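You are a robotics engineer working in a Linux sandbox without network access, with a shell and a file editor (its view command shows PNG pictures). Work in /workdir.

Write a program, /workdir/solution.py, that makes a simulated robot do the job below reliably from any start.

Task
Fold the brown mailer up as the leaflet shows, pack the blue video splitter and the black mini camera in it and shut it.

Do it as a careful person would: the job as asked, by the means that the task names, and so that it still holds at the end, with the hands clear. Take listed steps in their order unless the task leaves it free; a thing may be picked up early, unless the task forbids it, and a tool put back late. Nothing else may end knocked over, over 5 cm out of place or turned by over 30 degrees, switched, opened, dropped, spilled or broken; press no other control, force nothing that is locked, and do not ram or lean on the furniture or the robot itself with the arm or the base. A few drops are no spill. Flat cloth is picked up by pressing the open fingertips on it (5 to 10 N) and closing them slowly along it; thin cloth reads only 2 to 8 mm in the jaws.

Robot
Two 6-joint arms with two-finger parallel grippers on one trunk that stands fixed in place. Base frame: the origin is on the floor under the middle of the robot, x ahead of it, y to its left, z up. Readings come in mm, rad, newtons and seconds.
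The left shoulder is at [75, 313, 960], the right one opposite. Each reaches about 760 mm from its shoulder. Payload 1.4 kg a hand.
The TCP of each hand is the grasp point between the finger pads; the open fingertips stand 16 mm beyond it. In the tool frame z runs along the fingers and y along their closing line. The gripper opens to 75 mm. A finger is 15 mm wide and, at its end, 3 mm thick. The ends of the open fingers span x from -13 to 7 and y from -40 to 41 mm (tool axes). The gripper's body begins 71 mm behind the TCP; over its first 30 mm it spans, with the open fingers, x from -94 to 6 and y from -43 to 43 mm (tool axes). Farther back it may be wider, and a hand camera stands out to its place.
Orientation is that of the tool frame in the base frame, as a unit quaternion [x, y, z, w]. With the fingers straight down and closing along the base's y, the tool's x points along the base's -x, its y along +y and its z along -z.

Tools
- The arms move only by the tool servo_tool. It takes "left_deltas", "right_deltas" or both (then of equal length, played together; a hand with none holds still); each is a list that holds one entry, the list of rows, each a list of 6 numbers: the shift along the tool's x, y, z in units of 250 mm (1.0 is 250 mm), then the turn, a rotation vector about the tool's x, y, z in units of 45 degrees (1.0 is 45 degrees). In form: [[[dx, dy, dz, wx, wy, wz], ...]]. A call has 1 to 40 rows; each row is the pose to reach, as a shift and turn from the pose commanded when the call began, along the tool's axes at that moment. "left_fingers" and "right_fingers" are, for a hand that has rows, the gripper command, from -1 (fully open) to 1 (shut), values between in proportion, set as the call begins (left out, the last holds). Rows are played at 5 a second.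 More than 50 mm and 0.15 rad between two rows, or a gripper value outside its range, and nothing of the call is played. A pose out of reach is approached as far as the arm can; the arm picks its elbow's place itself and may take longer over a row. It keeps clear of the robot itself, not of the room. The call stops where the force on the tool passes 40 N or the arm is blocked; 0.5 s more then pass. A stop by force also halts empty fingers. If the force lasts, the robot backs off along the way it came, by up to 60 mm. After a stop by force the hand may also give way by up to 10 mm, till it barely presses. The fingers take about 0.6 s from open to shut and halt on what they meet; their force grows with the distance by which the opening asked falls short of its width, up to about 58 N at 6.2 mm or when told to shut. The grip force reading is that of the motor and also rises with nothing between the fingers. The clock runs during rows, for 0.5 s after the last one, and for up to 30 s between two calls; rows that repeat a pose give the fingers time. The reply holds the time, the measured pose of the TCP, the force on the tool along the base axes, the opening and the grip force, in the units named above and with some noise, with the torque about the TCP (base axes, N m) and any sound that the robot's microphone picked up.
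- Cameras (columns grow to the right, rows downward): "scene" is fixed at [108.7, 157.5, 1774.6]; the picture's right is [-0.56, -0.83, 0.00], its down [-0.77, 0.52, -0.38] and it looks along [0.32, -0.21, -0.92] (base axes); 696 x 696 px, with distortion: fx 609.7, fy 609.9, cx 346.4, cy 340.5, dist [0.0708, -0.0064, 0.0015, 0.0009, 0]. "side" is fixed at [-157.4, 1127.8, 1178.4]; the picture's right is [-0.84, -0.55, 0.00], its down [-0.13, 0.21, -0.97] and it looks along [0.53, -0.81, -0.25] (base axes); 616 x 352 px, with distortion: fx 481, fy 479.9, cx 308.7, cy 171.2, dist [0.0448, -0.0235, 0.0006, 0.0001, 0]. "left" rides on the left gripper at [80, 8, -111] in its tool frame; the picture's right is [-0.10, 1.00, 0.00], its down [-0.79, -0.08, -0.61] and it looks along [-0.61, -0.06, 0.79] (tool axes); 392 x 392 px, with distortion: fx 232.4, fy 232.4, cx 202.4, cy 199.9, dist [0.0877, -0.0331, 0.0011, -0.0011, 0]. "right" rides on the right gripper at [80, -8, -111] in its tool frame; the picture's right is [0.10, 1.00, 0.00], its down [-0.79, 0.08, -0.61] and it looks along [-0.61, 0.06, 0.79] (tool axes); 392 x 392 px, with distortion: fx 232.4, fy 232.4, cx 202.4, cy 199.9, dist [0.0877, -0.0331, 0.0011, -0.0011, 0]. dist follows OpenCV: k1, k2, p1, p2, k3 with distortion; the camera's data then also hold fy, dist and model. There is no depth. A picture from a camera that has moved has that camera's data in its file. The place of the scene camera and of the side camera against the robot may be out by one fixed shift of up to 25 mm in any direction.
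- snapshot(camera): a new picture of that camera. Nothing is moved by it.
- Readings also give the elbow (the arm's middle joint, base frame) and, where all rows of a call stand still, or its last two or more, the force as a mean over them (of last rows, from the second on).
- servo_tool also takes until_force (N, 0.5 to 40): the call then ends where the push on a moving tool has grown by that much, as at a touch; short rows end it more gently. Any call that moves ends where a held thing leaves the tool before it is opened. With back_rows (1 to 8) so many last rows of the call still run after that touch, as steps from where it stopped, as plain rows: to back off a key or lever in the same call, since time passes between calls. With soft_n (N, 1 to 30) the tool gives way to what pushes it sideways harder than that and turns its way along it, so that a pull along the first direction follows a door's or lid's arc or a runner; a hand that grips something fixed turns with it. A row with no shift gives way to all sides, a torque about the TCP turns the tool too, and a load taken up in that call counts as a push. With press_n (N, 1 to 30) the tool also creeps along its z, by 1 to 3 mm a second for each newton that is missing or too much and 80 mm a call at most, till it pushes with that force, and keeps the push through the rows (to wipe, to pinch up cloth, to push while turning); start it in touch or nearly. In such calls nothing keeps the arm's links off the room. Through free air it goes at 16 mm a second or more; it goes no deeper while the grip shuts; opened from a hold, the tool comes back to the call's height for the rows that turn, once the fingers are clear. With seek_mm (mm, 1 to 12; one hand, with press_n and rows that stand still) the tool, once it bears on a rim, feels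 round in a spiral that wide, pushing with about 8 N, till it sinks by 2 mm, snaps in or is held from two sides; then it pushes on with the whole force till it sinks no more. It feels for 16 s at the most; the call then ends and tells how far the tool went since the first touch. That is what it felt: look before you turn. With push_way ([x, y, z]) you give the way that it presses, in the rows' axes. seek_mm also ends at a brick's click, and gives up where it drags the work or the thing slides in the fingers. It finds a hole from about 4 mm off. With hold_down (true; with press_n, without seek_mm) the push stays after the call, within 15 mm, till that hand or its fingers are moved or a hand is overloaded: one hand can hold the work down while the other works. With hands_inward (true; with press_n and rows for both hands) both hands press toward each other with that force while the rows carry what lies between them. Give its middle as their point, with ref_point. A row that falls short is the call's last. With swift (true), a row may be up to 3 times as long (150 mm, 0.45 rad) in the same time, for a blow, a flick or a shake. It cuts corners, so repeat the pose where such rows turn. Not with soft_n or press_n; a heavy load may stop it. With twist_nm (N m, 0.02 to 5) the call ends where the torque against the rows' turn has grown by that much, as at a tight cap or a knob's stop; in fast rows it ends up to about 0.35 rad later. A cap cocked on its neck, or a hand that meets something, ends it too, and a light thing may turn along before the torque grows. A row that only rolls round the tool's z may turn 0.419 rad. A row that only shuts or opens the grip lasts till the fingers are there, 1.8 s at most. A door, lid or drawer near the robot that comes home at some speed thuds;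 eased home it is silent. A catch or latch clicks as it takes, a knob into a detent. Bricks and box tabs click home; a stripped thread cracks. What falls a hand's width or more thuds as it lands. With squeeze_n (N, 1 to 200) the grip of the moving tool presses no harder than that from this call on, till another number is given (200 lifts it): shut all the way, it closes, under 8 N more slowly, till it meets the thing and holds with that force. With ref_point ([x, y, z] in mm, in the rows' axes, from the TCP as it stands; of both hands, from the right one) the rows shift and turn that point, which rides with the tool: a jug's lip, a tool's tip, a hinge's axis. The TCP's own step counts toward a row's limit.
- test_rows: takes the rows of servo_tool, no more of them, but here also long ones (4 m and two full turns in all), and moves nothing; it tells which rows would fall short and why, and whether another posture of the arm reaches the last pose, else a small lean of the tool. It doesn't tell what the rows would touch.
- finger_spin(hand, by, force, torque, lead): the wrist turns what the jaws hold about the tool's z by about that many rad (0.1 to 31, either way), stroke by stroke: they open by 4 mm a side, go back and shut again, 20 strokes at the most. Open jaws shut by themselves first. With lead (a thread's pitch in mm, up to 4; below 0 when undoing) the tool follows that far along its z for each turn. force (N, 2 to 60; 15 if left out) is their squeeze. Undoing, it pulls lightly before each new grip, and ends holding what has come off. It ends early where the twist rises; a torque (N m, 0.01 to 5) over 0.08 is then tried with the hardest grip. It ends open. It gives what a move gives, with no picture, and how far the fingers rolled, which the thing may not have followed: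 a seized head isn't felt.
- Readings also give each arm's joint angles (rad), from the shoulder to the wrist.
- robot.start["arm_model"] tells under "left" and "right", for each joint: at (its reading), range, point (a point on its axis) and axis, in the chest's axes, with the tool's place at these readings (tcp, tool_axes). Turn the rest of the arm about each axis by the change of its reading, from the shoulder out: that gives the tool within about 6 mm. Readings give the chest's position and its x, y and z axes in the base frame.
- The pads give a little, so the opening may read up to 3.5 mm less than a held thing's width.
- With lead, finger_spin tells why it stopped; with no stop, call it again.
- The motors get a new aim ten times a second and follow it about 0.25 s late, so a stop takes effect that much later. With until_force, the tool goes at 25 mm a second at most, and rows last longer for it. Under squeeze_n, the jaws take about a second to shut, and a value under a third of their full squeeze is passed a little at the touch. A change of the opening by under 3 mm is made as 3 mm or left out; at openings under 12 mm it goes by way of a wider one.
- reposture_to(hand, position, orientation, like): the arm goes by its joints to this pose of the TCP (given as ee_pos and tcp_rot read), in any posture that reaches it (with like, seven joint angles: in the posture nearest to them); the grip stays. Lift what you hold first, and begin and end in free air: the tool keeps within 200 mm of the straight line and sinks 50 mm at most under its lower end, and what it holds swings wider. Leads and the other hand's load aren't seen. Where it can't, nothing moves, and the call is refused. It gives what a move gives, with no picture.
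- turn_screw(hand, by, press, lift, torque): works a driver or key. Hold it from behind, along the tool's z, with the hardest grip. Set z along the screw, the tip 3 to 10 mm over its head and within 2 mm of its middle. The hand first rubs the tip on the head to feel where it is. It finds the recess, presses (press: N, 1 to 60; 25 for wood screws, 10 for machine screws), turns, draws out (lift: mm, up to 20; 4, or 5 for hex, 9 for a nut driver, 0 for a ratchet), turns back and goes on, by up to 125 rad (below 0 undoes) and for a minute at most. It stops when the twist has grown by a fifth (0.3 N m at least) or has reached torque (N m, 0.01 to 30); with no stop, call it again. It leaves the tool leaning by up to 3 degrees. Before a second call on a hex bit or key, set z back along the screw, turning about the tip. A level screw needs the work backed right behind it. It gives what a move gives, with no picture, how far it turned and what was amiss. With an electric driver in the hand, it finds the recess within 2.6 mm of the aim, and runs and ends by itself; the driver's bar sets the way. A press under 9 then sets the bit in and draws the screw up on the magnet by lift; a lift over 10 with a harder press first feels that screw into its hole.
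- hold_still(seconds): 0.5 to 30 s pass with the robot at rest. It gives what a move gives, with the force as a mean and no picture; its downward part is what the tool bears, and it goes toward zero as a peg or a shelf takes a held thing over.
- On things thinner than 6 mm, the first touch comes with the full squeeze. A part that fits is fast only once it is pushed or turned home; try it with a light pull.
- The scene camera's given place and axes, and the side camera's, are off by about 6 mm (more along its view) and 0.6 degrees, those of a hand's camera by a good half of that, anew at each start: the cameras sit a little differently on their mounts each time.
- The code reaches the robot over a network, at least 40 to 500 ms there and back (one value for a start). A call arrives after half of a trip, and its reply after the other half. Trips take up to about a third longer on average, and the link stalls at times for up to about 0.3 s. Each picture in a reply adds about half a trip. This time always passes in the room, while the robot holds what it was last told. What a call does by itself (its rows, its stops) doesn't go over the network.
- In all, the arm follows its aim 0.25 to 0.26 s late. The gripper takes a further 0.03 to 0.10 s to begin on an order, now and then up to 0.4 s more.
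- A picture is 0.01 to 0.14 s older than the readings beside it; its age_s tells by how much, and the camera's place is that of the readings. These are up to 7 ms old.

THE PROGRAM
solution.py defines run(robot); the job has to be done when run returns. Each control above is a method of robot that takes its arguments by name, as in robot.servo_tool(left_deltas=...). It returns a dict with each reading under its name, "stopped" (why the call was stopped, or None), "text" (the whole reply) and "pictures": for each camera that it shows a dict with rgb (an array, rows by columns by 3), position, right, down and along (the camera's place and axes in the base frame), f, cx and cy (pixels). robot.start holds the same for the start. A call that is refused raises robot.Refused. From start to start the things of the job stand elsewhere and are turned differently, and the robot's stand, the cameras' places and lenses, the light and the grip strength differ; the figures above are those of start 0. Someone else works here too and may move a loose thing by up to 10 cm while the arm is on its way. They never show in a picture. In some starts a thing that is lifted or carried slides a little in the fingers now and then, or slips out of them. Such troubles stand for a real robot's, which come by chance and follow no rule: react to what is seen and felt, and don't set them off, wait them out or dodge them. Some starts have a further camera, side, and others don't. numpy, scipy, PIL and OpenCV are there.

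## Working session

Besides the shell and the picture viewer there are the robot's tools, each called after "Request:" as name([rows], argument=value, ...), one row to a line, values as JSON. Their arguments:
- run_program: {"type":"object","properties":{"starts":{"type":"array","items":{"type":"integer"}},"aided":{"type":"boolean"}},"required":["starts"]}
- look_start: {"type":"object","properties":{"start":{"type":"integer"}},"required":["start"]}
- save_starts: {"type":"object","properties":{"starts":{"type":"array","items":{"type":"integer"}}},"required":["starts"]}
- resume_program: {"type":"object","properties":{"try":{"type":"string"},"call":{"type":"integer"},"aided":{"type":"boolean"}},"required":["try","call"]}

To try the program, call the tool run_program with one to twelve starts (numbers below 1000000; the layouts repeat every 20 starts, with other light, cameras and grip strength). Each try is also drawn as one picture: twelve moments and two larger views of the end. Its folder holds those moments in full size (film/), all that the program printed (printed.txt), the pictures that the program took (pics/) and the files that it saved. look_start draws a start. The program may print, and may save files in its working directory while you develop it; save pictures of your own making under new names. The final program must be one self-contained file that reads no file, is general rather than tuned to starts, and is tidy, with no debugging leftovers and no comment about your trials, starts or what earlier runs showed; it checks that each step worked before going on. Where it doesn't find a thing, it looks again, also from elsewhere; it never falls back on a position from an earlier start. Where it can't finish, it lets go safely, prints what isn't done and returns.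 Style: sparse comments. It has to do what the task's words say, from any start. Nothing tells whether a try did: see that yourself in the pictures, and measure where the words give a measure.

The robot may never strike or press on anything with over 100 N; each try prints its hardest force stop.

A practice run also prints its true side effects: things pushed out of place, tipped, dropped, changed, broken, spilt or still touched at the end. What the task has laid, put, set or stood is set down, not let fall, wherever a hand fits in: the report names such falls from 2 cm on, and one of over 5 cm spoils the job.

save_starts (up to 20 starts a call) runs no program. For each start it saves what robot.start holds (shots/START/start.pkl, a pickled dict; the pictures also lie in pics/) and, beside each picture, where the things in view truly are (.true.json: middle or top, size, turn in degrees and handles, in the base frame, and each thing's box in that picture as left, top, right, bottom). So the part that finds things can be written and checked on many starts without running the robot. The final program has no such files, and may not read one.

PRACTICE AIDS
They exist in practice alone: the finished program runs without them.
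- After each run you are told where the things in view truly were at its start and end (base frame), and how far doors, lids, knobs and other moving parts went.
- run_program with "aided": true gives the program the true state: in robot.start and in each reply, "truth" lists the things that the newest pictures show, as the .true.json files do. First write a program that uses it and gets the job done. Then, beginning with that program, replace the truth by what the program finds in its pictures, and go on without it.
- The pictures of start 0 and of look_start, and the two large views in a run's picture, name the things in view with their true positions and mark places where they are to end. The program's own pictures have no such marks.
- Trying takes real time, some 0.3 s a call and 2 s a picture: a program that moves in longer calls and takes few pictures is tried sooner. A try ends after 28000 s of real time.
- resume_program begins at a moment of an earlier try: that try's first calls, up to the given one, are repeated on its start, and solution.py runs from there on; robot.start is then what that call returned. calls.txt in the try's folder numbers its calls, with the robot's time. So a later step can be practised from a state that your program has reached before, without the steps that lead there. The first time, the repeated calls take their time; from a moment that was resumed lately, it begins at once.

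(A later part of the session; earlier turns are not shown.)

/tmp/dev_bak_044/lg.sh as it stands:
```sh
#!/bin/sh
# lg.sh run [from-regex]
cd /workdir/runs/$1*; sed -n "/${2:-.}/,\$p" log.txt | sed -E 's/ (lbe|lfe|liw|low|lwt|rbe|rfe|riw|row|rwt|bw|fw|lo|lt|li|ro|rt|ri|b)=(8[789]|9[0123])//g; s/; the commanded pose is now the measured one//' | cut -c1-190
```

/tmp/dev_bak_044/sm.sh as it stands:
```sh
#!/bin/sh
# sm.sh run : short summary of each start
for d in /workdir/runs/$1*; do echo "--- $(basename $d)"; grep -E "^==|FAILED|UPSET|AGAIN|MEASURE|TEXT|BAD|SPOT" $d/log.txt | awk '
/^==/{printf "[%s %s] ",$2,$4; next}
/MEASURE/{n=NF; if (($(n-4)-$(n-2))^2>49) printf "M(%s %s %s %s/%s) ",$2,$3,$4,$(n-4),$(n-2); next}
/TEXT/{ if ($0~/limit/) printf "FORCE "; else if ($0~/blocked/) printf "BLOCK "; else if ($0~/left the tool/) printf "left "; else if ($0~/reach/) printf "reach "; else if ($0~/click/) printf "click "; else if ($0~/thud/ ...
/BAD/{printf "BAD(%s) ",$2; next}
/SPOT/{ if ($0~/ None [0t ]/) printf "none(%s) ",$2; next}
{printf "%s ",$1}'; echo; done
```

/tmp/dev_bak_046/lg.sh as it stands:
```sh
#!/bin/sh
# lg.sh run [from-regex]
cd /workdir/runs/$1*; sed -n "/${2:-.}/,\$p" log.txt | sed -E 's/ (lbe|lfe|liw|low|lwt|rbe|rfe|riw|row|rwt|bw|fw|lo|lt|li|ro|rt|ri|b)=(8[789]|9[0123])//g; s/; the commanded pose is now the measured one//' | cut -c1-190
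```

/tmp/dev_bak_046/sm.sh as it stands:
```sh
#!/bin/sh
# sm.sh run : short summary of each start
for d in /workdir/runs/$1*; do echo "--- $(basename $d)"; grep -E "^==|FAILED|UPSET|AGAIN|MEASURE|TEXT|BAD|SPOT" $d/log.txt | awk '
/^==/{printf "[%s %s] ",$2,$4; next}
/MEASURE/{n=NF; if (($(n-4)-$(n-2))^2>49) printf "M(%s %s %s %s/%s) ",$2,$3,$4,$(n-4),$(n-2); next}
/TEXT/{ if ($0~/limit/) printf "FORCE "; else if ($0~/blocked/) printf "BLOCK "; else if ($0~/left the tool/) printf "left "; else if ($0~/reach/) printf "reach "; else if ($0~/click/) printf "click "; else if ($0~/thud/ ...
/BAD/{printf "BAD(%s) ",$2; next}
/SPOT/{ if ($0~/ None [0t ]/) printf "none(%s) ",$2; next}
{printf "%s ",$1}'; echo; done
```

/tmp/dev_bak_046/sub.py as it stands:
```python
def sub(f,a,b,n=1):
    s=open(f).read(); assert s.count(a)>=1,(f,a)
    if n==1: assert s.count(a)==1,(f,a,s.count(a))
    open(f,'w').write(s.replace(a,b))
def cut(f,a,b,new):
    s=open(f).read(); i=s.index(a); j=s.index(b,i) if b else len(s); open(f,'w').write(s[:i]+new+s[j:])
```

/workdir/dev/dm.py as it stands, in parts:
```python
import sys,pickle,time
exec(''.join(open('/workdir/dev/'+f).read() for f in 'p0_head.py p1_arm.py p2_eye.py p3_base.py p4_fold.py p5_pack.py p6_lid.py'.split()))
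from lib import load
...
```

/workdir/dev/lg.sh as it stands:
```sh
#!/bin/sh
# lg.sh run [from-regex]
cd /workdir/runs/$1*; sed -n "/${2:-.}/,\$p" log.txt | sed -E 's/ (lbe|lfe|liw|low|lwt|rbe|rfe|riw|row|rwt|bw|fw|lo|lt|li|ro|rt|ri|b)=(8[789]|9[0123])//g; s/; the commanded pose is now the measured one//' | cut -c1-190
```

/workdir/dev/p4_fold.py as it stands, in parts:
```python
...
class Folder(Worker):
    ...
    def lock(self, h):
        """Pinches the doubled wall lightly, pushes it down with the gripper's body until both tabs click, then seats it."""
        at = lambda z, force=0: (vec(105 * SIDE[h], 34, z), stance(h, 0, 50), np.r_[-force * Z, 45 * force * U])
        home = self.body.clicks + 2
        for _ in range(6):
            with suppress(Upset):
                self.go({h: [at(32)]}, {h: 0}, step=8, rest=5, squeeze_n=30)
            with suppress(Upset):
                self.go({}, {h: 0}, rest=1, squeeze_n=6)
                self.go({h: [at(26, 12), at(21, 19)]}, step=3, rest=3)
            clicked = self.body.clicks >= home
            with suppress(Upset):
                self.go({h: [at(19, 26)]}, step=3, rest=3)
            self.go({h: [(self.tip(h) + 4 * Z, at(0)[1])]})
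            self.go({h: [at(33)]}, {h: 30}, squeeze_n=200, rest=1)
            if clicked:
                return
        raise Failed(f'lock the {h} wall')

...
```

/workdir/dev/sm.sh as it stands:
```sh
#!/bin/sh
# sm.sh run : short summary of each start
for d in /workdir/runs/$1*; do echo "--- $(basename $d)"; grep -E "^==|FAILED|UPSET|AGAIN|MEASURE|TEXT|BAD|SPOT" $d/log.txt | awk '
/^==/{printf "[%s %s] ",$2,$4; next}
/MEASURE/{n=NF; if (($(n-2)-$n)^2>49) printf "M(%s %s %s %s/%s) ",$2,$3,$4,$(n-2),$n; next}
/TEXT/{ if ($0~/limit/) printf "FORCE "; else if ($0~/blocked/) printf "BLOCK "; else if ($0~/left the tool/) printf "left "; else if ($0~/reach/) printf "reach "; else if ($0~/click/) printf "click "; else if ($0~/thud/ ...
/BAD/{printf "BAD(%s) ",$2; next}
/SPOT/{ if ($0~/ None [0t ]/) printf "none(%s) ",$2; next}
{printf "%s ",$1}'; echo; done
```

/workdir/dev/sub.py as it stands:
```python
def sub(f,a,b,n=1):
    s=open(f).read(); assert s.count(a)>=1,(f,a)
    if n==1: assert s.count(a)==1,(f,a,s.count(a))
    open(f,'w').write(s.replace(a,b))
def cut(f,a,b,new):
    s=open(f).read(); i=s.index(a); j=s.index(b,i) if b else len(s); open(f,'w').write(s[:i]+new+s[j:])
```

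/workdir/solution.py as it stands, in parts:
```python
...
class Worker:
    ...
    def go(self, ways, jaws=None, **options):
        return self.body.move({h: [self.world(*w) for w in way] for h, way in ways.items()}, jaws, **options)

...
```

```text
truly, at the start (base frame, mm): brown mailer middle [391.0, 34.0, 741.0], turned -120.0 degrees; blue video splitter middle [596.0, -238.0, 750.0], turned -26.0 degrees; brown mailer inside top [394.0, 32.0, 743.0], turned -120.0 degrees; black mini camera middle [642.0, 243.0, 751.0], turned -34.0 degrees; brown mailer right outer wall middle [320.0, -90.0, 741.0], turned to -0.0 degrees (shut 90.0, open 0.0); brown mailer right wall top middle [301.0, -122.0, 741.0], turned to -0.0 degrees (shut 90.0, open 0.0); brown mailer right inner wall middle [283.0, -154.0, 742.0], turned to -0.0 degrees (shut 90.0, open 0.0); brown mailer right back ear middle [405.0, -125.0, 741.0], turned to 0.0 degrees (shut 90.0, open 0.0); brown mailer right front ear middle [246.0, -34.0, 742.0], turned to -0.0 degrees (shut 90.0, open 0.0); brown mailer back wall middle [471.0, -12.0, 741.0], turned to 0.0 degrees (shut 90.0, open 0.0); brown mailer right lid wing middle [490.0, -164.0, 742.0], turned to 0.0 degrees (shut 90.0, open 0.0); brown mailer front wall middle [310.0, 80.0, 741.0], turned to 0.0 degrees (shut 90.0, open 0.0); brown mailer left front ear middle [376.0, 194.0, 741.0], turned to -0.0 degrees (shut 90.0, open 0.0); brown mailer lid middle [551.0, -57.0, 742.0], turned to 0.0 degrees (shut 90.0, open 0.0); brown mailer left outer wall middle [461.0, 158.0, 741.0], turned to 0.0 degrees (shut 90.0, open 0.0); brown mailer left wall top middle [480.0, 190.0, 741.0], turned to -0.0 degrees (shut 90.0, open 0.0)
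truly, at the end (base frame, mm): brown mailer middle [396.0, 28.0, 741.0], turned -87.0 degrees; blue video splitter middle [416.0, 1.0, 753.0], turned 95.0 degrees; brown mailer inside top [400.0, 28.0, 743.0], turned -87.0 degrees; black mini camera middle [410.0, 88.0, 754.0], turned -178.0 degrees; folded work shorts middle [408.0, 478.0, 764.0], turned -89.0 degrees; folded work shorts middle [402.0, 469.0, 748.0], turned -91.0 degrees; top tool cabinet drawer middle [551.0, -700.0, 872.0], slid to 0.0 (shut 0.0, open 375.0); brown mailer left wall top middle [391.0, 133.0, 810.0], turned to 88.5 degrees (shut 90.0, open 0.0); brown mailer left front ear middle [358.0, 131.0, 774.0], turned to 89.6 degrees (shut 90.0, open 0.0)
truly, parts that move: brown mailer right outer wall turns from 90 (shut) to 0 (open) degrees: -0 at the start, -0.1 to 90.4 on the way, 89.7 at the end; brown mailer right wall top turns from 90 (shut) to 0 (open) degrees: -0 at the start, -0 to 98 on the way, 80.5 at the end; brown mailer right inner wall turns from 90 (shut) to 0 (open) degrees: -0 at the start, -0 to 110.3 on the way, 98.9 at the end; brown mailer right back ear turns from 90 (shut) to 0 (open) degrees: 0 at the start, 0 to 172 on the way, 89.5 at the end; brown mailer right front ear turns from 90 (shut) to 0 (open) degrees: -0 at the start, -76.8 to 172 on the way, 89.6 at the end; brown mailer back wall turns from 90 (shut) to 0 (open) degrees: 0 at the start, 0 to 91.4 on the way, 91.1 at the end; brown mailer right lid wing turns from 90 (shut) to 0 (open) degrees: 0 at the start, -1.5 to 104 on the way, 89.1 at the end; brown mailer front wall turns from 90 (shut) to 0 (open) degrees: 0 at the start, 0 to 160.9 on the way, 89.3 at the end
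The mailer is packed and shut.

start 422: the program ran to its end; ended at 701 s after 403 calls; force stops 0; side effects: none; picture: runs/053_start422/film.png
truly, at the start (base frame, mm): brown mailer middle [278.0, 110.0, 741.0], turned -84.0 degrees; blue video splitter middle [457.0, -160.0, 750.0], turned -155.0 degrees; brown mailer inside top [282.0, 111.0, 743.0], turned -84.0 degrees; black mini camera middle [500.0, 337.0, 751.0], turned -38.0 degrees; folded work shorts middle [358.0, 578.0, 764.0], turned -89.0 degrees; folded work shorts middle [352.0, 569.0, 748.0], turned -91.0 degrees; top tool cabinet drawer middle [501.0, -600.0, 872.0], slid to 0.0 (shut 0.0, open 375.0); second tool cabinet drawer middle [501.0, -600.0, 779.0], slid to 0.0 (shut 0.0, open 375.0); brown mailer left inner wall middle [254.0, 326.0, 741.0], turned to 0.0 degrees (shut 90.0, open 0.0); brown mailer right inner wall middle [303.0, -105.0, 741.0], turned to 0.0 degrees (shut 90.0, open 0.0); brown mailer left wall top middle [258.0, 289.0, 741.0], turned to 0.0 degrees (shut 90.0, open 0.0); brown mailer right wall top middle [299.0, -68.0, 741.0], turned to 0.0 degrees (shut 90.0, open 0.0); third tool cabinet drawer middle [501.0, -600.0, 685.0], slid to 0.0 (shut 0.0, open 375.0); brown mailer left outer wall middle [262.0, 252.0, 741.0], turned to -0.0 degrees (shut 90.0, open 0.0); brown mailer left back ear middle [355.0, 251.0, 741.0], turned to 0.0 degrees (shut 90.0, open 0.0); brown mailer right outer wall middle [294.0, -31.0, 741.0], turned to -0.0 degrees (shut 90.0, open 0.0)
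truly, at the end (base frame, mm): brown mailer middle [385.0, 106.0, 741.0], turned -83.0 degrees; blue video splitter middle [408.0, 88.0, 753.0], turned -82.0 degrees; brown mailer inside top [389.0, 106.0, 743.0], turned -83.0 degrees; black mini camera middle [394.0, 167.0, 754.0], turned -83.0 degrees; folded work shorts middle [358.0, 578.0, 764.0], turned -89.0 degrees; folded work shorts middle [352.0, 569.0, 748.0], turned -91.0 degrees; top tool cabinet drawer middle [501.0, -600.0, 872.0], slid to 0.0 (shut 0.0, open 375.0); brown mailer left wall top middle [371.0, 210.0, 810.0], turned to 87.3 degrees (shut 90.0, open 0.0); second tool cabinet drawer middle [501.0, -600.0, 779.0], slid to 0.0 (shut 0.0, open 375.0); brown mailer left front ear middle [339.0, 206.0, 774.0], turned to 89.5 degrees (shut 90.0, open 0.0); brown mailer left outer wall middle [371.0, 213.0, 776.0], turned to 89.6 degrees (shut 90.0, open 0.0); brown mailer left inner wall middle [372.0, 206.0, 776.0], turned to 92.1 degrees (shut 90.0, open 0.0); brown mailer left lid wing middle [373.0, 202.0, 782.0], turned to 89.1 degrees (shut 90.0, open 0.0); brown mailer left back ear middle [403.0, 214.0, 774.0], turned to 89.5 degrees (shut 90.0, open 0.0); third tool cabinet drawer middle [501.0, -600.0, 685.0], slid to 0.0 (shut 0.0, open 375.0)
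truly, parts that move: top tool cabinet drawer slides from 0 (shut) to 375 (open) mm: 0 at the start, 0 to 0 on the way, 0 at the end; second tool cabinet drawer slides from 0 (shut) to 375 (open) mm: 0 at the start, 0 to 0 on the way, 0 at the end; brown mailer left inner wall turns from 90 (shut) to 0 (open) degrees: 0 at the start, -0.1 to 110 on the way, 92.1 at the end; brown mailer right inner wall turns from 90 (shut) to 0 (open) degrees: 0 at the start, 0 to 110.7 on the way, 93.7 at the end; brown mailer left wall top turns from 90 (shut) to 0 (open) degrees: 0 at the start, 0 to 97.8 on the way, 87.3 at the end; brown mailer right wall top turns from 90 (shut) to 0 (open) degrees: 0 at the start, 0 to 97.8 on the way, 86.7 at the end; third tool cabinet drawer slides from 0 (shut) to 375 (open) mm: 0 at the start, 0 to 0 on the way, 0 at the end; brown mailer left outer wall turns from 90 (shut) to 0 (open) degrees: -0 at the start, -0 to 90.4 on the way, 89.6 at the end
The mailer is packed and shut.

start 427: the program ran to its end; ended at 629 s after 387 calls; force stops 0; side effects: none; picture: runs/053_start427/film.png
truly, at the start (base frame, mm): brown mailer middle [297.0, 14.0, 741.0], turned -108.0 degrees; blue video splitter middle [528.0, -193.0, 750.0], turned 146.0 degrees; brown mailer inside top [301.0, 13.0, 743.0], turned -108.0 degrees; black mini camera middle [570.0, 253.0, 751.0], turned -87.0 degrees; folded work shorts middle [358.0, 528.0, 764.0], turned -89.0 degrees; folded work shorts middle [352.0, 520.0, 748.0], turned -91.0 degrees; top tool cabinet drawer middle [501.0, -650.0, 872.0], slid to 0.0 (shut 0.0, open 375.0); brown mailer right inner wall middle [231.0, -192.0, 741.0], turned to 0.0 degrees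 (shut 90.0, open 0.0); second tool cabinet drawer middle [501.0, -650.0, 779.0], slid to 0.0 (shut 0.0, open 375.0); brown mailer right wall top middle [242.0, -157.0, 741.0], turned to 0.0 degrees (shut 90.0, open 0.0); brown mailer left inner wall middle [363.0, 220.0, 741.0], turned to 0.0 degrees (shut 90.0, open 0.0); brown mailer right back ear middle [344.0, -139.0, 741.0], turned to 0.0 degrees (shut 90.0, open 0.0); brown mailer left wall top middle [352.0, 185.0, 741.0], turned to 0.0 degrees (shut 90.0, open 0.0); brown mailer right outer wall middle [254.0, -122.0, 741.0], turned to -0.0 degrees (shut 90.0, open 0.0); brown mailer left front ear middle [250.0, 167.0, 741.0], turned to -0.0 degrees (shut 90.0, open 0.0); brown mailer right lid wing middle [436.0, -159.0, 741.0], turned to 0.0 degrees (shut 90.0, open 0.0)
truly, at the end (base frame, mm): brown mailer middle [369.0, 63.0, 741.0], turned -90.0 degrees; blue video splitter middle [389.0, 42.0, 753.0], turned -89.0 degrees; brown mailer inside top [373.0, 63.0, 743.0], turned -90.0 degrees; black mini camera middle [384.0, 123.0, 754.0], turned 178.0 degrees; folded work shorts middle [358.0, 528.0, 764.0], turned -89.0 degrees; folded work shorts middle [352.0, 520.0, 748.0], turned -91.0 degrees; top tool cabinet drawer middle [501.0, -650.0, 872.0], slid to 0.0 (shut 0.0, open 375.0); brown mailer left wall top middle [369.0, 168.0, 810.0], turned to 87.9 degrees (shut 90.0, open 0.0); brown mailer left front ear middle [336.0, 168.0, 774.0], turned to 89.6 degrees (shut 90.0, open 0.0); brown mailer left outer wall middle [369.0, 172.0, 776.0], turned to 89.6 degrees (shut 90.0, open 0.0); second tool cabinet drawer middle [501.0, -650.0, 779.0], slid to 0.0 (shut 0.0, open 375.0); brown mailer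 left inner wall middle [369.0, 165.0, 776.0], turned to 91.5 degrees (shut 90.0, open 0.0); brown mailer left lid wing middle [370.0, 161.0, 782.0], turned to 89.1 degrees (shut 90.0, open 0.0); brown mailer left back ear middle [401.0, 168.0, 774.0], turned to 89.5 degrees (shut 90.0, open 0.0)
truly, parts that move: top tool cabinet drawer slides from 0 (shut) to 375 (open) mm: 0 at the start, 0 to 0 on the way, 0 at the end; brown mailer right inner wall turns from 90 (shut) to 0 (open) degrees: 0 at the start, 0 to 109.8 on the way, 96.5 at the end; second tool cabinet drawer slides from 0 (shut) to 375 (open) mm: 0 at the start, 0 to 0 on the way, 0 at the end; brown mailer right wall top turns from 90 (shut) to 0 (open) degrees: 0 at the start, 0 to 98.2 on the way, 83.8 at the end; brown mailer left inner wall turns from 90 (shut) to 0 (open) degrees: 0 at the start, -0.1 to 111.1 on the way, 91.5 at the end; brown mailer right back ear turns from 90 (shut) to 0 (open) degrees: 0 at the start, 0 to 172 on the way, 89.5 at the end; brown mailer left wall top turns from 90 (shut) to 0 (open) degrees: 0 at the start, 0 to 97.9 on the way, 87.9 at the end; brown mailer right outer wall turns from 90 (shut) to 0 (open) degrees: -0 at the start, -0.2 to 90.4 on the way, 89.7 at the end
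The mailer is packed and shut.
```

```bash
cd /workdir; sh dev/sm.sh 053 | sed -E 's/\[(survey|clearS|earL|front|hold|backS|backC|flap) [0-9]+\] //g; s/M\(scene lid [0-9]+ [0-9]+\/nan\)//'; sh dev/lg.sh 053_start418 '== clearC' | sed -n '1,/== clearS/p' | cut -c1-170; grep -A45 "^side_wall:2[0-9]" runs/053_start418/log.txt | sed -E 's/ (lbe|lfe|rbe|rfe|bw|fw)=[0-9]+//g' | sed -n '1,50p' | cut -c1-150
```

```text
--- 053_start403
[clearC 12] [earR 18] [square 50] [fears 100] [sides 155] M(left left outer 25/nan) click M(right right outer 22/nan) BLOCK click BLOCK [splitter 245] none(scene) [camera 265] none(scene) [wings 285] [tuckw 324] AGAIN [shut 345] AGAIN  [end 374] 
--- 053_start404
[clearC 12] AGAIN [earR 33] [square 64] [fears 121] [sides 176] M(left left outer 24/nan) click M(right right outer 25/nan) click [splitter 282] none(scene) AGAIN none(scene) [camera 318] none(scene) left AGAIN none(scene) [wings 351] [tuckw 390] AGAIN [shut 411] AGAIN  [end 440] 
--- 053_start405
[clearC 12] AGAIN [earR 36] [square 67] [fears 117] [sides 172] M(left left outer 24/nan) click M(right right outer 24/nan) FORCE BLOCK click [splitter 250] none(scene) [camera 270] none(scene) [wings 290] [tuckw 329] AGAIN [shut 350] AGAIN  [end 379] 
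--- 053_start406
[clearC 12] AGAIN [earR 33] [square 64] [fears 114] [sides 166] M(left left outer 24/nan) click M(right right outer 24/nan) click [splitter 254] none(scene) [camera 274] none(scene) [wings 294] [tuckw 333] AGAIN [shut 354] AGAIN  [end 383] 
--- 053_start414
[clearC 12] AGAIN [earR 33] [square 64] [fears 114] [sides 169] M(left left outer 25/nan) click M(right right outer 24/nan) click [splitter 257] none(scene) [camera 280] none(scene) [wings 300] [tuckw 339] AGAIN [shut 360] AGAIN [end 389] 
--- 053_start415
[clearC 12] [earR 18] [square 49] [fears 99] [sides 154] M(left left outer 24/nan) click M(right right outer 24/nan) click [splitter 254] none(scene) [camera 274] none(scene) [wings 294] [tuckw 333] AGAIN [shut 354] AGAIN  [end 383] 
--- 053_start417
[clearC 12] AGAIN AGAIN AGAIN [earR 56] [square 87] [fears 137] [sides 192] M(left left outer 23/nan) click M(right right outer 23/nan) click [splitter 286] none(scene) [camera 306] none(scene) AGAIN none(scene) [wings 339] M(left flap 64 64/46) [tuckw 378] AGAIN [shut 399] AGAIN  [end 428] 
--- 053_start418
[clearC 12] left AGAIN [earR 32] [square 63] [fears 113] [sides 168] M(left left outer 25/nan) click FAILED [fail 217] UPSET [end 224] 
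--- 053_start419
[clearC 12] AGAIN [earR 33] [square 64] [fears 114] [sides 169] M(left left outer 24/nan) click M(right right outer 23/nan) BLOCK click BLOCK [splitter 247] none(scene) [camera 267] none(scene) [wings 287] [tuckw 326] AGAIN [shut 347] AGAIN  [end 376] 
--- 053_start421
[clearC 12] [earR 18] [square 49] [fears 99] [sides 157] M(left left outer 24/nan) click M(right right outer 23/nan) click [splitter 239] none(scene) [camera 259] none(scene) AGAIN none(scene) [wings 295] [tuckw 334] AGAIN [shut 355] AGAIN  [end 384] 
--- 053_start422
[clearC 12] AGAIN [earR 33] [square 64] [fears 114] [sides 169] M(left left outer 24/nan) click M(right right outer 23/nan) BLOCK BLOCK BLOCK BLOCK click BLOCK [splitter 274] none(scene) [camera 294] none(scene) [wings 314] M(left flap 65 65/51) [tuckw 353] AGAIN [shut 374] AGAIN  [end 403] 
--- 053_start427
[clearC 12] AGAIN [earR 33] [square 64] [fears 114] [sides 169] M(left left outer 24/nan) click M(right right outer 23/nan) BLOCK click [splitter 258] none(scene) [camera 278] none(scene) [wings 298] [tuckw 337] AGAIN [shut 358] AGAIN  [end 387] 
== clearC call 12 wall 27
route:11 #13 21s L -153,-164,245 e-1,-0,-0 F-0,3,1 w75/0 l=-0 @365,9,-107
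park:6 #14 24s L -397,-297,242 e-1,-6,-3 F2,-0,-1 w75/0 l=-0 @365,9,-107
route:11 #15 26s R 230,-49,245 e1,-4,0 F-1,-1,-0 w75/0 l=-0 @365,9,-107
park:6 #16 28s R 502,-13,244 e-0,-0,-1 F-1,-1,-0 w75/0  @365,9,-107
  SPOT scene the mini camera  621,151,49 0.94 0.94 0.93 0.93 true [('626,153,751', 52.0, 0)] local -215,205,0
  GRIP cost,az,pitch,roll,jaws 5,65,5,0,75
  GRIP cost,az,pitch,roll,jaws 25,139,25,0,75
unpark:1 #18 32s L -153,-167,246 e-0,-4,1 F-1,-2,-1 w75/0  @365,9,-107
route:11 #19 35s L -230,179,66 e-3,-1,3 F1,-5,-0 w75/0 l=-0 @365,9,-107
  SPOT left the mini camera  625,152,52 0.93 0.91 0.87 0.83 true [('626,153,751', 52.0, 0)] local -217,209,0
pick:21 #22 40s L -216,206,3 e1,-4,-2 F-0,-8,2 w75/0 l=-0 @365,9,-107
pick:22 #23 42s L -216,207,3 e1,-2,-2 F1,0,4 w39/60 l=-0 @365,9,-107
pick:27 #24 44s L -225,179,58 e2,-4,-6 F-0,3,-0 w39/60 l=-0 @365,9,-107
   TEXT ['stopped in row 4 (left hand): the held thing left the tool']
route:11 #26 47s L -285,106,47 e1,-2,-1 F0,0,-2 w0/46 l=-0 @365,9,-107
route:11 #26 47s L -285,106,47 e1,-2,-1 F0,0,-2 w0/46 l=-0 @365,9,-107
put:13 #27 48s L -286,110,60 e0,2,1 F0,-0,-1 w0/46 l=-0 @365,9,-107
  AGAIN clearC
park:4 #28 50s L -288,91,120 e1,2,1 F0,-0,-2 w0/46 l=-0 @365,9,-107
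route:11 #29 52s L -151,-166,244 e1,-2,-1 F-0,3,1 w75/0  @365,9,-107
park:6 #30 55s L -399,-292,241 e-3,-1,-4 F2,-0,-1 w75/0  @365,9,-107
  SPOT scene the mini camera  535,239,48 0.93 0.93 0.93 0.93 true [('541,242,751', 49.0, 0)] local -275,97,0
== clearS call 31 wall 69
side_wall:20 #180 357s L -96,30,34 e4,-4,-4 F-1,-2,3 w60/0 liw=42 low=89 lwt=98 row=15 @413,25,-87
side_wall:21 #181 358s L -94,33,32 e7,-1,-1 F1,-1,2 w42/1 liw=47 low=89 lwt=98 row=15 @413,26,-87
lock:6 #182 360s L -99,33,32 e6,-1,0 F-1,-2,3 w21/27 liw=72 low=90 lwt=91 row=15 @413,25,-87
lock:8 #183 362s L -99,34,32 e6,-0,0 F0,-1,3 w22/9 liw=72 low=90 lwt=91 row=15 @413,25,-87
lock:9 #184 364s L -101,30,20 e4,-4,-1 F-1,-2,21 w22/8 liw=78 low=89 lwt=88 row=15 @413,25,-87
lock:12 #185 366s L -103,26,14 e2,-8,-5 F-1,-3,29 w22/7 liw=77 low=89 lwt=88 row=15 @413,25,-87
lock:13 #186 368s L -97,33,26 e6,7,8 F-2,2,2 w22/6 liw=78 low=89 lwt=88 row=15 @413,25,-87
lock:14 #187 369s L -97,36,34 e8,2,1 F2,-1,-2 w30/0 liw=70 low=88 lwt=84 row=15 @413,25,-87
lock:6 #188 371s L -101,38,34 e4,4,2 F-2,-3,3 w18/28 liw=86 low=90 lwt=81 row=15 @413,26,-87
lock:8 #189 373s L -101,38,34 e4,4,2 F-1,-3,2 w18/8 liw=86 low=90 lwt=81 row=15 @413,26,-87
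lock:9 #190 375s L -103,33,20 e2,-1,-1 F-0,-3,25 w19/6 liw=89 low=89 lwt=80 row=15 @413,26,-87
lock:12 #191 377s L -104,30,14 e1,-4,-5 F1,1,28 w19/6 liw=89 low=89 lwt=80 row=15 @413,26,-87
lock:13 #192 379s L -99,38,26 e5,8,8 F-2,1,6 w19/6 liw=90 low=89 lwt=80 row=15 @413,26,-87
lock:14 #193 380s L -99,38,37 e6,4,4 F1,-1,-1 w30/0 liw=78 low=88 lwt=77 row=15 @413,26,-87
lock:6 #194 382s L -102,39,36 e3,5,4 F-1,-2,3 w15/27 liw=95 low=90 lwt=75 row=15 @414,26,-88
lock:8 #195 384s L -102,39,36 e3,5,4 F-2,-3,3 w15/8 liw=96 low=90 lwt=75 row=15 @414,26,-88
lock:9 #196 387s L -104,34,21 e1,-0,-0 F-1,-2,24 w16/6 liw=98 low=89 lwt=74 row=15 @414,26,-88
lock:12 #197 389s L -106,31,15 e-1,-3,-4 F-1,-2,28 w16/5 liw=98 low=89 lwt=74 row=15 @414,26,-88
lock:13 #198 391s L -101,39,28 e5,8,8 F2,2,2 w16/4 liw=98 low=89 lwt=74 row=15 @414,26,-88
lock:14 #199 392s L -101,34,31 e4,0,-2 F1,-1,-2 w30/0 liw=91 low=89 lwt=72 row=15 @411,24,-86
lock:6 #200 394s L -104,37,32 e1,3,0 F2,2,0 w9/39 liw=110 low=90 lwt=70 row=15 @412,24,-86
lock:8 #201 396s L -104,37,32 e1,3,-0 F-0,-1,3 w8/38 liw=110 low=90 lwt=70 row=15 @412,24,-86
lock:9 #202 398s L -106,32,23 e-1,-2,2 F-2,-8,26 w8/38 liw=109 low=90 lwt=71 row=15 @412,24,-86
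lock:12 #203 400s L -108,29,20 e-3,-5,1 F-3,-9,31 w8/38 liw=109 low=90 lwt=72 row=15 @412,24,-86
lock:13 #204 402s L -104,37,32 e3,8,7 F1,2,0 w8/38 liw=109 low=90 lwt=71 row=15 @412,24,-86
lock:14 #205 403s L -102,36,36 e3,2,3 F1,-0,-2 w30/0 liw=92 low=89 lwt=69 row=15 @412,24,-86
lock:6 #206 406s L -104,37,35 e1,3,3 F-0,-2,2 w8/37 liw=111 low=90 lwt=69 row=15 @412,24,-86
lock:8 #207 407s L -104,37,35 e1,3,3 F-1,-1,2 w8/37 liw=111 low=90 lwt=69 row=15 @412,24,-86
lock:9 #208 409s L -106,33,26 e-1,-1,5 F-1,-8,26 w8/38 liw=110 low=90 lwt=70 row=15 @413,24,-86
lock:12 #209 411s L -108,31,23 e-3,-3,4 F-2,-10,34 w8/38 liw=109 low=90 lwt=71 row=15 @413,24,-87
lock:13 #210 413s L -105,39,35 e3,8,8 F1,1,-1 w8/38 liw=109 low=90 lwt=71 row=15 @413,24,-87
lock:14 #211 414s L -104,38,36 e1,4,3 F0,-1,-2 w30/0 liw=105 low=90 lwt=74 row=15 @413,24,-87
lock:6 #212 417s L -104,38,35 e1,4,3 F-1,-2,1 w9/33 liw=104 low=90 lwt=76 row=15 @413,24,-87
lock:8 #213 418s L -104,38,35 e1,4,3 F-0,-1,1 w9/34 liw=104 low=90 lwt=76 row=15 @413,24,-87
lock:9 #214 420s L -106,34,26 e-1,-0,5 F-2,-10,28 w9/34 liw=103 low=90 lwt=77 row=15 @413,24,-87
lock:12 #215 422s L -107,32,23 e-2,-2,4 F-3,-11,34 w9/34 liw=101 low=90 lwt=79 row=15 @413,24,-87
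   TEXT ['heard: click, click']
lock:13 #216 424s L -105,40,35 e3,8,8 F3,2,-0 w9/34 liw=101 low=90 lwt=80 row=15 @413,24,-87
lock:14 #217 426s L -107,36,34 e-2,2,1 F1,0,-2 w30/0 liw=100 low=90 lwt=80 row=15 @413,24,-87
FAILED
== fail call 217 wall 791
  UPSET ('left', 'right')
back_off:6 #218 427s L -107,36,33 e-0,-1,-1 F-0,-1,-0 w38/0 | R 108,15,15 e3,-4,-5 F-0,1,-2 w30/0 liw=100 low=90 lwt=80 row=11 @412,22,-87
back_off:7 #219 429s L -105,15,53 e1,1,0 F0,2,-2 w38/0 | R 104,-2,42 e-0,-0,-0 F-1,2,-2 w30/0 liw=100 low=90 lwt=80 row=11 @412,22,-87
back_off:8 #220 430s L -104,14,144 e2,1,4 F-1,1,-2 w38/0 | R 102,2,140 e-2,3,0 F-2,1,-1 w30/0 l=-1 liw=100 low=90 lwt=80 row=11 @412,22,-87
route:11 #221 433s L -188,-150,245 e-1,0,0 F-1,-3,-2 w75/0 l=-1 liw=100 lwt=80 row=11 @412,22,-87
park:6 #222 436s L -462,-186,242 e-2,1,-3 F-0,-0,-0 w75/0 l=-1 liw=100 lwt=80 row=11 @412,22,-87
```

```bash
cd /workdir && ls runs/050_start362 | grep -v "^fit" | tr '\n' ' '; echo; for r in 050_start347 050_start349 050_start353 050_start376; do echo $r; grep -E "^lock|click|limit|blocked" runs/$r/log.txt | sed -n '/^lock/,$p' | sed -E 's/ (lbe|lfe|rbe|rfe|bw|fw|low|row)=[0-9]+//g' | cut -c1-130 | head -17; done; grep -h -B1 -A1 "limit" runs/04[89]*/log.txt runs/050*/log.txt | grep -A1 limit | grep -v -E "limit|^--" | awk '{print $1}' | sort | uniq -c
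```

```text
calls.txt film film.png log.pkl log.txt pics printed.txt solution.py state_camera.pkl state_clearC.pkl state_clearS.pkl state_earL.pkl state_earR.pkl state_end.pkl state_fail.pkl state_fears.pkl state_front.pkl state_hold.pkl state_sides.pkl state_splitter.pkl state_square.pkl state_survey.pkl 
050_start347
lock:6 #191 331s L -104,33,33 e1,-1,1 F0,-1,4 w8/50 liw=108 lwt=73 @399,61,-89
lock:8 #192 332s L -104,33,33 e1,-1,1 F-0,-0,4 w9/8 liw=107 lwt=73 @399,61,-89
   TEXT ['heard: click, click']
lock:9 #193 334s L -105,28,19 e-0,-6,-2 F-1,-2,24 w10/4 liw=90 lwt=90 @399,61,-89
lock:12 #194 336s L -107,24,15 e-2,-10,-4 F-1,-2,31 w10/5 liw=90 lwt=90 @399,61,-89
lock:13 #195 338s L -103,31,26 e4,7,7 F0,3,0 w10/5 liw=90 lwt=90 @398,61,-89
lock:14 #196 339s L -103,35,34 e2,1,1 F1,-0,-3 w30/0 liw=90 lwt=90 @398,61,-89
lock:6 #216 375s R 101,36,36 e-4,2,4 F-2,1,2 w8/49 liw=90 lwt=90 riw=109 rwt=72 @398,64,-88
lock:8 #217 376s R 100,35,36 e-5,1,4 F-1,2,3 w9/8 liw=90 lwt=90 riw=109 rwt=72 @398,64,-88
   TEXT ['heard: click, click']
lock:9 #218 378s R 104,30,20 e-1,-4,-1 F1,-2,22 w10/4 liw=90 lwt=90 riw=90 rwt=90 @398,64,-88
lock:12 #219 380s R 107,26,13 e2,-8,-6 F1,-1,27 w10/5 liw=90 lwt=90 riw=90 rwt=90 @398,64,-88
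lock:13 #220 382s R 100,33,25 e-6,6,8 F-2,4,-1 w10/5 liw=90 lwt=90 riw=90 rwt=90 @398,63,-88
lock:14 #221 383s R 105,33,33 e-0,-1,0 F-1,-1,-3 w30/0 liw=90 lwt=90 riw=89 rwt=90 @398,63,-88
050_start349
lock:6 #183 337s L -104,35,33 e1,1,1 F-1,-1,3 w8/58 liw=110 lwt=71 @401,-6,-94
lock:8 #184 338s L -104,35,33 e1,1,1 F-1,0,3 w9/10 liw=109 lwt=71 @401,-6,-94
   TEXT ['heard: click, click']
lock:9 #185 340s L -106,29,20 e-1,-5,-1 F-1,-1,23 w10/6 liw=90 lwt=91 @401,-6,-94
lock:12 #186 342s L -109,25,14 e-4,-9,-5 F-1,-1,27 w9/6 liw=90 lwt=91 @401,-6,-94
lock:13 #187 344s L -104,33,26 e5,7,8 F1,4,-0 w9/6 liw=90 lwt=91 @400,-6,-94
lock:14 #188 345s L -106,32,32 e-1,-2,-1 F-0,0,-2 w30/0 liw=89 lwt=90 @400,-6,-94
lock:6 #208 383s R 103,37,35 e-2,3,3 F-0,-1,2 w9/58 liw=91 lwt=90 riw=106 rwt=74 @401,-4,-92
lock:8 #209 384s R 103,37,35 e-2,3,3 F1,-0,2 w9/10 liw=91 lwt=90 riw=106 rwt=74 @401,-4,-92
   TEXT ['heard: click, click']
lock:9 #210 386s R 108,31,21 e3,-3,0 F0,-0,22 w9/6 liw=91 lwt=90 riw=95 rwt=85 @401,-4,-92
lock:12 #211 388s R 110,28,15 e5,-6,-4 F1,1,27 w10/5 liw=91 lwt=90 riw=90 rwt=90 @401,-4,-92
lock:13 #212 390s R 103,33,25 e-6,5,6 F-2,4,-2 w10/6 liw=91 lwt=90 riw=90 rwt=90 @400,-4,-93
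lock:14 #213 392s R 103,32,34 e-2,-2,1 F-1,1,-2 w30/0 liw=91 lwt=90 riw=90 rwt=90 @400,-4,-93
050_start353
lock:6 #191 336s L -102,35,34 e3,1,2 F0,-0,2 w8/59 liw=110 lwt=70 @420,-13,-89
lock:8 #192 337s L -102,34,34 e3,0,2 F-1,-0,3 w9/10 liw=110 lwt=70 @420,-13,-89
   TEXT ['heard: click, click']
lock:9 #193 339s L -103,28,18 e2,-6,-3 F-0,-1,21 w9/6 liw=96 lwt=84 @420,-13,-89
lock:12 #194 341s L -105,24,11 e0,-10,-8 F-1,-1,27 w9/6 liw=89 lwt=91 @420,-13,-89
lock:13 #195 343s L -101,33,25 e4,9,10 F-1,1,9 w10/6 liw=89 lwt=91 @420,-13,-89
lock:14 #196 344s L -107,32,29 e-2,-2,-4 F1,-1,-1 w30/0 liw=89 lwt=91 @420,-13,-89
lock:6 #216 380s R 101,33,35 e-4,-1,3 F-1,1,4 w8/59 liw=89 lwt=91 riw=105 rwt=76 @420,-9,-88
lock:8 #217 381s R 101,33,35 e-4,-1,3 F0,-0,3 w9/10 liw=89 lwt=91 riw=105 rwt=76 @420,-9,-88
   TEXT ['heard: click, click']
lock:9 #218 383s R 103,26,16 e-2,-8,-5 F-1,-1,22 w9/6 liw=89 lwt=91 riw=90 rwt=91 @420,-9,-88
lock:12 #219 385s R 104,22,9 e-1,-12,-10 F-1,-3,27 w9/5 liw=89 lwt=91 riw=90 rwt=91 @420,-9,-88
lock:13 #220 387s R 99,31,26 e-4,10,13 F0,4,7 w10/6 liw=89 lwt=91 riw=90 rwt=91 @420,-9,-88
lock:14 #221 388s R 105,32,31 e0,-2,-2 F1,-1,-1 w30/0 liw=89 lwt=91 riw=89 rwt=90 @420,-9,-88
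050_start376
lock:6 #206 355s L -103,33,33 e2,-1,1 F-0,-0,3 w8/54 liw=109 lwt=71 @409,57,-89
lock:8 #207 356s L -103,33,33 e2,-1,1 F-0,-0,4 w9/9 liw=109 lwt=71 @409,57,-89
   TEXT ['heard: click, click']
lock:9 #208 359s L -106,26,17 e-1,-8,-4 F-0,-2,23 w9/6 liw=90 lwt=90 @409,57,-89
lock:12 #209 360s L -106,23,12 e-1,-11,-7 F-0,-1,28 w9/5 liw=90 lwt=90 @409,57,-89
lock:13 #210 362s L -102,32,26 e4,9,10 F0,2,-0 w10/6 liw=90 lwt=90 @408,57,-88
lock:14 #211 363s L -104,35,35 e1,1,2 F-0,-1,-2 w30/0 liw=90 lwt=90 @408,57,-88
lock:6 #231 398s R 100,36,36 e-5,2,4 F-1,1,3 w8/54 liw=90 lwt=90 riw=109 rwt=71 @409,61,-87
lock:8 #232 399s R 100,36,36 e-5,2,4 F0,-1,2 w9/9 liw=90 lwt=90 riw=109 rwt=72 @409,61,-87
   TEXT ['heard: click, click']
lock:9 #233 402s R 104,29,19 e-1,-5,-2 F-0,-0,21 w9/5 liw=90 lwt=90 riw=91 rwt=89 @409,61,-87
lock:12 #234 403s R 105,27,13 e0,-7,-6 F-1,-0,27 w10/5 liw=90 lwt=90 riw=90 rwt=90 @409,61,-87
lock:13 #235 405s R 100,34,27 e-6,8,9 F-2,3,1 w10/5 liw=90 lwt=90 riw=90 rwt=90 @409,61,-87
lock:14 #236 406s R 105,33,31 e0,-1,-2 F0,0,-2 w29/0 liw=90 lwt=90 riw=89 rwt=90 @409,61,-87
      1 back_ear:17
      6 front_wall:14
      3 lock:6
```

```bash
cd /workdir && grep -A14 "def lock" runs/050_start362/solution.py | sed -n 5,9p; cd dev; python3 - <<'EOF'
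from sub import *
sub('p4_fold.py',"self.go({h: [at(32)]}, {h: 0}, step=8, rest=5, squeeze_n=30)","self.go({h: [at(32)]}, {h: 0}, step=8, rest=2)")
EOF
cd ..; grep -B4 -A3 "limit" runs/053_start405/log.txt | sed -E 's/ (lbe|lfe|rbe|rfe|bw|fw|low|row)=[0-9]+//g'| cut -c1-170;  grep -h "^front_wall:1[0-9]\|^back_ear:1[0-9]" runs/053_*/log.txt | wc -l; sh dev/lg.sh 053_start404 '== splitter' | sed -n '1,/== wings/p' | grep -E "SPOT|GRIP|TEXT|AGAIN|==|pick:2[2-7]|put:" | cut -c1-150
```

```text
        for _ in range(6):
            with suppress(Upset):
                self.go({h: [at(32)]}, {h: 0}, step=8, rest=3)
            with suppress(Upset):
                self.go({}, {h: 0}, rest=1, squeeze_n=6)
lock:13 #221 419s R 97,33,27 e-5,8,12 F-1,3,2 w22/5 liw=90 lwt=90 riw=79 rwt=87 @411,64,-87
lock:14 #222 420s R 97,34,38 e-8,-0,5 F-1,-1,-1 w30/1 liw=90 lwt=90 riw=69 rwt=84 @411,64,-87
lock:6 #223 423s R 100,36,38 e-5,2,6 F1,-2,1 w16/24 liw=90 lwt=90 riw=92 rwt=77 @412,65,-87
lock:8 #224 424s R 101,36,38 e-4,2,6 F1,-1,2 w16/8 liw=90 lwt=90 riw=93 rwt=76 @412,65,-87
   TEXT ['stopped in row 6 (right hand): the force on the tool passed its limit at 40 N (the readings are from after the stop); the commanded pose is now the me']
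lock:9 #225 426s R 99,38,29 e0,0,0 F-0,-0,1 w16/4 liw=90 lwt=90 riw=99 rwt=74 @415,66,-87 tilt 1
lock:12 #226 427s L -105,-18,47 e-0,-7,-3 F-0,1,9 w9/58 liw=90 lwt=90 riw=99 rwt=74 @413,66,-87
   TEXT ['stopped in row 9 (right hand): the arm was blocked; the commanded pose is now the measured one']
72
== splitter call 282 wall 999
  SPOT scene the video splitter boxed None 0.96 0.94 0.93 true [('674,-166,750', 27.0, 0)] local None
  SPOT scene the video splitter  682,-170,26 0.95 0.94 0.92 true [('674,-166,750', 27.0, 0)] local 230,286,0
  GRIP cost,az,pitch,roll,jaws 58,206,40,-6,64
  SPOT right the video splitter  675,-177,26 0.95 0.91 true [('674,-166,750', 27.0, 0)] local 238,279,0
pick:22 #290 546s R 236,278,6 e-1,-4,-2 F1,-1,3 w44/56 l=-1 riw=99 rwt=80 @393,70,-91
pick:27 #291 548s R 253,236,50 e1,-6,-8 F-2,7,-4 w44/54 l=-1 riw=99 rwt=80 @393,70,-91
put:9 #293 552s R 216,-6,6 e1,-5,-1 F1,-2,8 w44/53 l=-1 liw=99 riw=99 rwt=80 @393,70,-91
put:12 #294 554s R 217,-7,6 e2,-6,-3 F-0,0,-1 w54/0 l=-1 liw=99 riw=99 rwt=80 @393,70,-91
put:13 #295 556s R 215,-0,64 e-0,0,2 F-1,-1,-1 w54/0 l=-1 liw=99 lwt=80 riw=99 rwt=80 @393,70,-91
  AGAIN splitter
  SPOT scene the video splitter boxed None 0.94 0.91 0.89 true [('395,-141,750', 24.0, 0)] local None
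  SPOT scene the video splitter  403,-145,24 0.94 0.90 0.89 true [('395,-141,750', 24.0, 0)] local 212,6,0
  GRIP cost,az,pitch,roll,jaws 25,204,25,0,75
  SPOT right the video splitter  398,-148,23 0.96 0.95 0.91 true [('395,-141,750', 24.0, 0)] local 215,2,0
pick:22 #306 574s R 217,-1,1 e2,-3,-4 F1,-3,-0 w44/56 l=-1 liw=99 riw=99 rwt=80 @393,70,-91
pick:27 #307 576s R 229,-27,60 e2,-4,-3 F-1,3,-3 w44/56 l=-1 liw=99 lwt=80 riw=99 rwt=80 @393,70,-91
put:7 #311 582s R 35,-34,101 e5,-5,-7 F2,-2,-0 w44/55 l=-1 lwt=80 riw=99 rwt=80 @393,70,-91
put:9 #312 585s R 32,13,13 e2,-4,1 F4,-4,7 w44/56 l=-1 liw=99 riw=99 rwt=81 @389,70,-92
put:12 #313 586s R 30,18,17 e0,1,2 F0,0,-0 w54/0 l=-1 liw=99 riw=99 rwt=81 @390,70,-92
put:13 #314 589s R 28,-39,128 e-1,-1,2 F1,-1,-1 w54/0 l=-1 liw=99 lwt=81 riw=99 rwt=81 @388,70,-92
  SPOT right the video splitter boxed 421,53,90 0.90 0.87 0.86 true [('408,48,753', 90.0, 0)] local 15,20,0
== backS call 318 wall 1076
== camera call 318 wall 1076
  SPOT scene the mini camera boxed None 0.89 0.89 0.89 0.52 true [('517,302,751', -25.0, 0)] local None
  SPOT scene the mini camera  525,294,66 0.89 0.89 0.88 0.58 true [('517,302,751', -25.0, 0)] local -229,116,0
  GRIP cost,az,pitch,roll,jaws 5,156,5,0,75
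  SPOT left the mini camera  526,297,65 0.93 0.90 0.80 0.68 true [('517,302,751', -25.0, 0)] local -232,118,0
pick:22 #326 611s L -233,113,-0 e0,-3,-3 F1,-4,2 w39/56 l=-1 liw=99 lwt=81 @388,70,-92
   TEXT ['stopped in row 4 (left hand): the held thing left the tool']
pick:27 #328 614s L -235,110,65 e1,-1,-1 F-1,0,-1 w0/40 l=-1 liw=99 lwt=81 @388,70,-92
pick:27 #328 614s L -235,110,65 e1,-1,-1 F-1,0,-1 w0/40 l=-1 liw=99 lwt=81 @388,70,-92
  AGAIN camera
  SPOT scene the mini camera boxed None 0.91 0.91 0.90 0.59 true [('510,298,751', -20.0, 0)] local None
  SPOT scene the mini camera  519,291,70 0.90 0.90 0.90 0.53 true [('510,298,751', -20.0, 0)] local -226,111,0
  GRIP cost,az,pitch,roll,jaws 5,160,5,0,75
  SPOT left the mini camera  520,293,70 0.92 0.90 0.78 0.65 true [('510,298,751', -20.0, 0)] local -229,111,0
pick:22 #339 634s L -230,106,-0 e-1,-4,-3 F0,-1,2 w39/56 l=-1 liw=99 lwt=81 @388,70,-92
pick:27 #340 635s L -232,103,66 e-1,-1,-1 F1,-1,-2 w39/56 l=-1 liw=99 lwt=81 @388,70,-92
put:7 #344 643s L -68,-30,103 e-1,-1,-4 F1,2,1 w39/56 l=-1 liw=99 lwt=81 riw=99 rwt=81 @388,70,-92
put:9 #345 646s L -68,15,10 e-1,-3,-0 F-0,-4,6 w39/55 l=-1 liw=99 lwt=81 riw=99 @388,70,-92
put:12 #346 648s L -68,19,14 e-1,2,1 F2,2,-1 w50/0 l=-1 liw=99 lwt=81 riw=99 @387,70,-92
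put:13 #347 650s L -66,-35,128 e1,3,2 F0,1,-1 w50/0 l=-1 liw=99 lwt=81 riw=99 rwt=81 @387,70,-92
  SPOT left the mini camera boxed 415,125,-1 0.92 0.91 0.91 0.57 true [('405,130,754', -93.0, 0)] local -60,15,0
== backC call 351 wall 1148
== wings call 351 wall 1148
```

```bash
cd /workdir/dev; python3 - <<'EOF'
from sub import *
sub('p4_fold.py',"self.go({h: [at(32)]}, {h: 0}, step=8, rest=2)","self.go({h: [at(32)]}, {h: 0}, step=8, rest=3)")
EOF
cd ..; for f in $(grep -l "left the tool" runs/0[2-5]*/log.txt); do grep -n -B2 -A1 "left the tool" $f | grep -v "^--" | awk -v f=$(echo $f | cut -d/ -f2) '/left the tool/{r=$5; getline n; split(n,a," "); split(p,b," "); printf "%s after %s %s %s z=%s w=%s row %s -> %s %s %s\n", f,b[1],b[3],b[4],b[5],b[8],r,a[1],a[3],a[5]} {p=$0}'; done | cut -c1-150 | grep -E "pick|put|route"; ls -d runs/04[4-9]* runs/05* | wc -l
```

```text
022_start13 after 30-pick:18 373s L z=-181,252,55 w=w39/59 row 'stopped -> 32-route:12 376s -216,-5,116
043_start303 after 228-pick:18 322s R z=286,158,6 w=w45/49 row row -> 230-pick:23 325s 278,145,77
049_start341 after 270-pick:20 468s L z=-213,-8,-1 w=w39/50 row row -> 272-pick:25 471s -209,-6,67
050_start349 after 265-pick:20 456s L z=-218,99,-2 w=w39/57 row row -> 267-pick:25 459s -220,96,64
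050_start351 after 43-pick:20 63s R z=230,176,3 w=w44/55 row row -> 45-pick:25 65s 226,163,66
053_start404 after 344-pick:22 611s L z=-233,113,-0 w=w39/56 row row -> 346-pick:27 614s -235,110,65
053_start418 after 25-pick:27 44s L z=-225,179,58 w=w39/60 row row -> 27-route:11 47s -285,106,47
54
```

```bash
cd /workdir && python3 - <<'EOF'
import cv2,numpy as np,glob
im=cv2.imread('runs/050_start362/pics/'+sorted(f.split('/')[-1] for f in glob.glob('runs/050_start362/pics/*scene.png'))[1])
print(im.shape)
s=696/420
src=np.float32([[185,28],[363,71],[326,176],[172,135]])*s
M=cv2.getPerspectiveTransform(src,np.float32([[0,0],[1100,0],[1100,780],[0,780]]))
cv2.imwrite('/tmp/a.png',cv2.warpPerspective(im,M,(1100,780),flags=cv2.INTER_CUBIC))
EOF
ls /workdir /workdir/*.png 2>/dev/null | head -30
```

```text
(696, 696, 3)
/workdir:
dev
pics
runs
shots
show.sh
solution.py
start0
v
```

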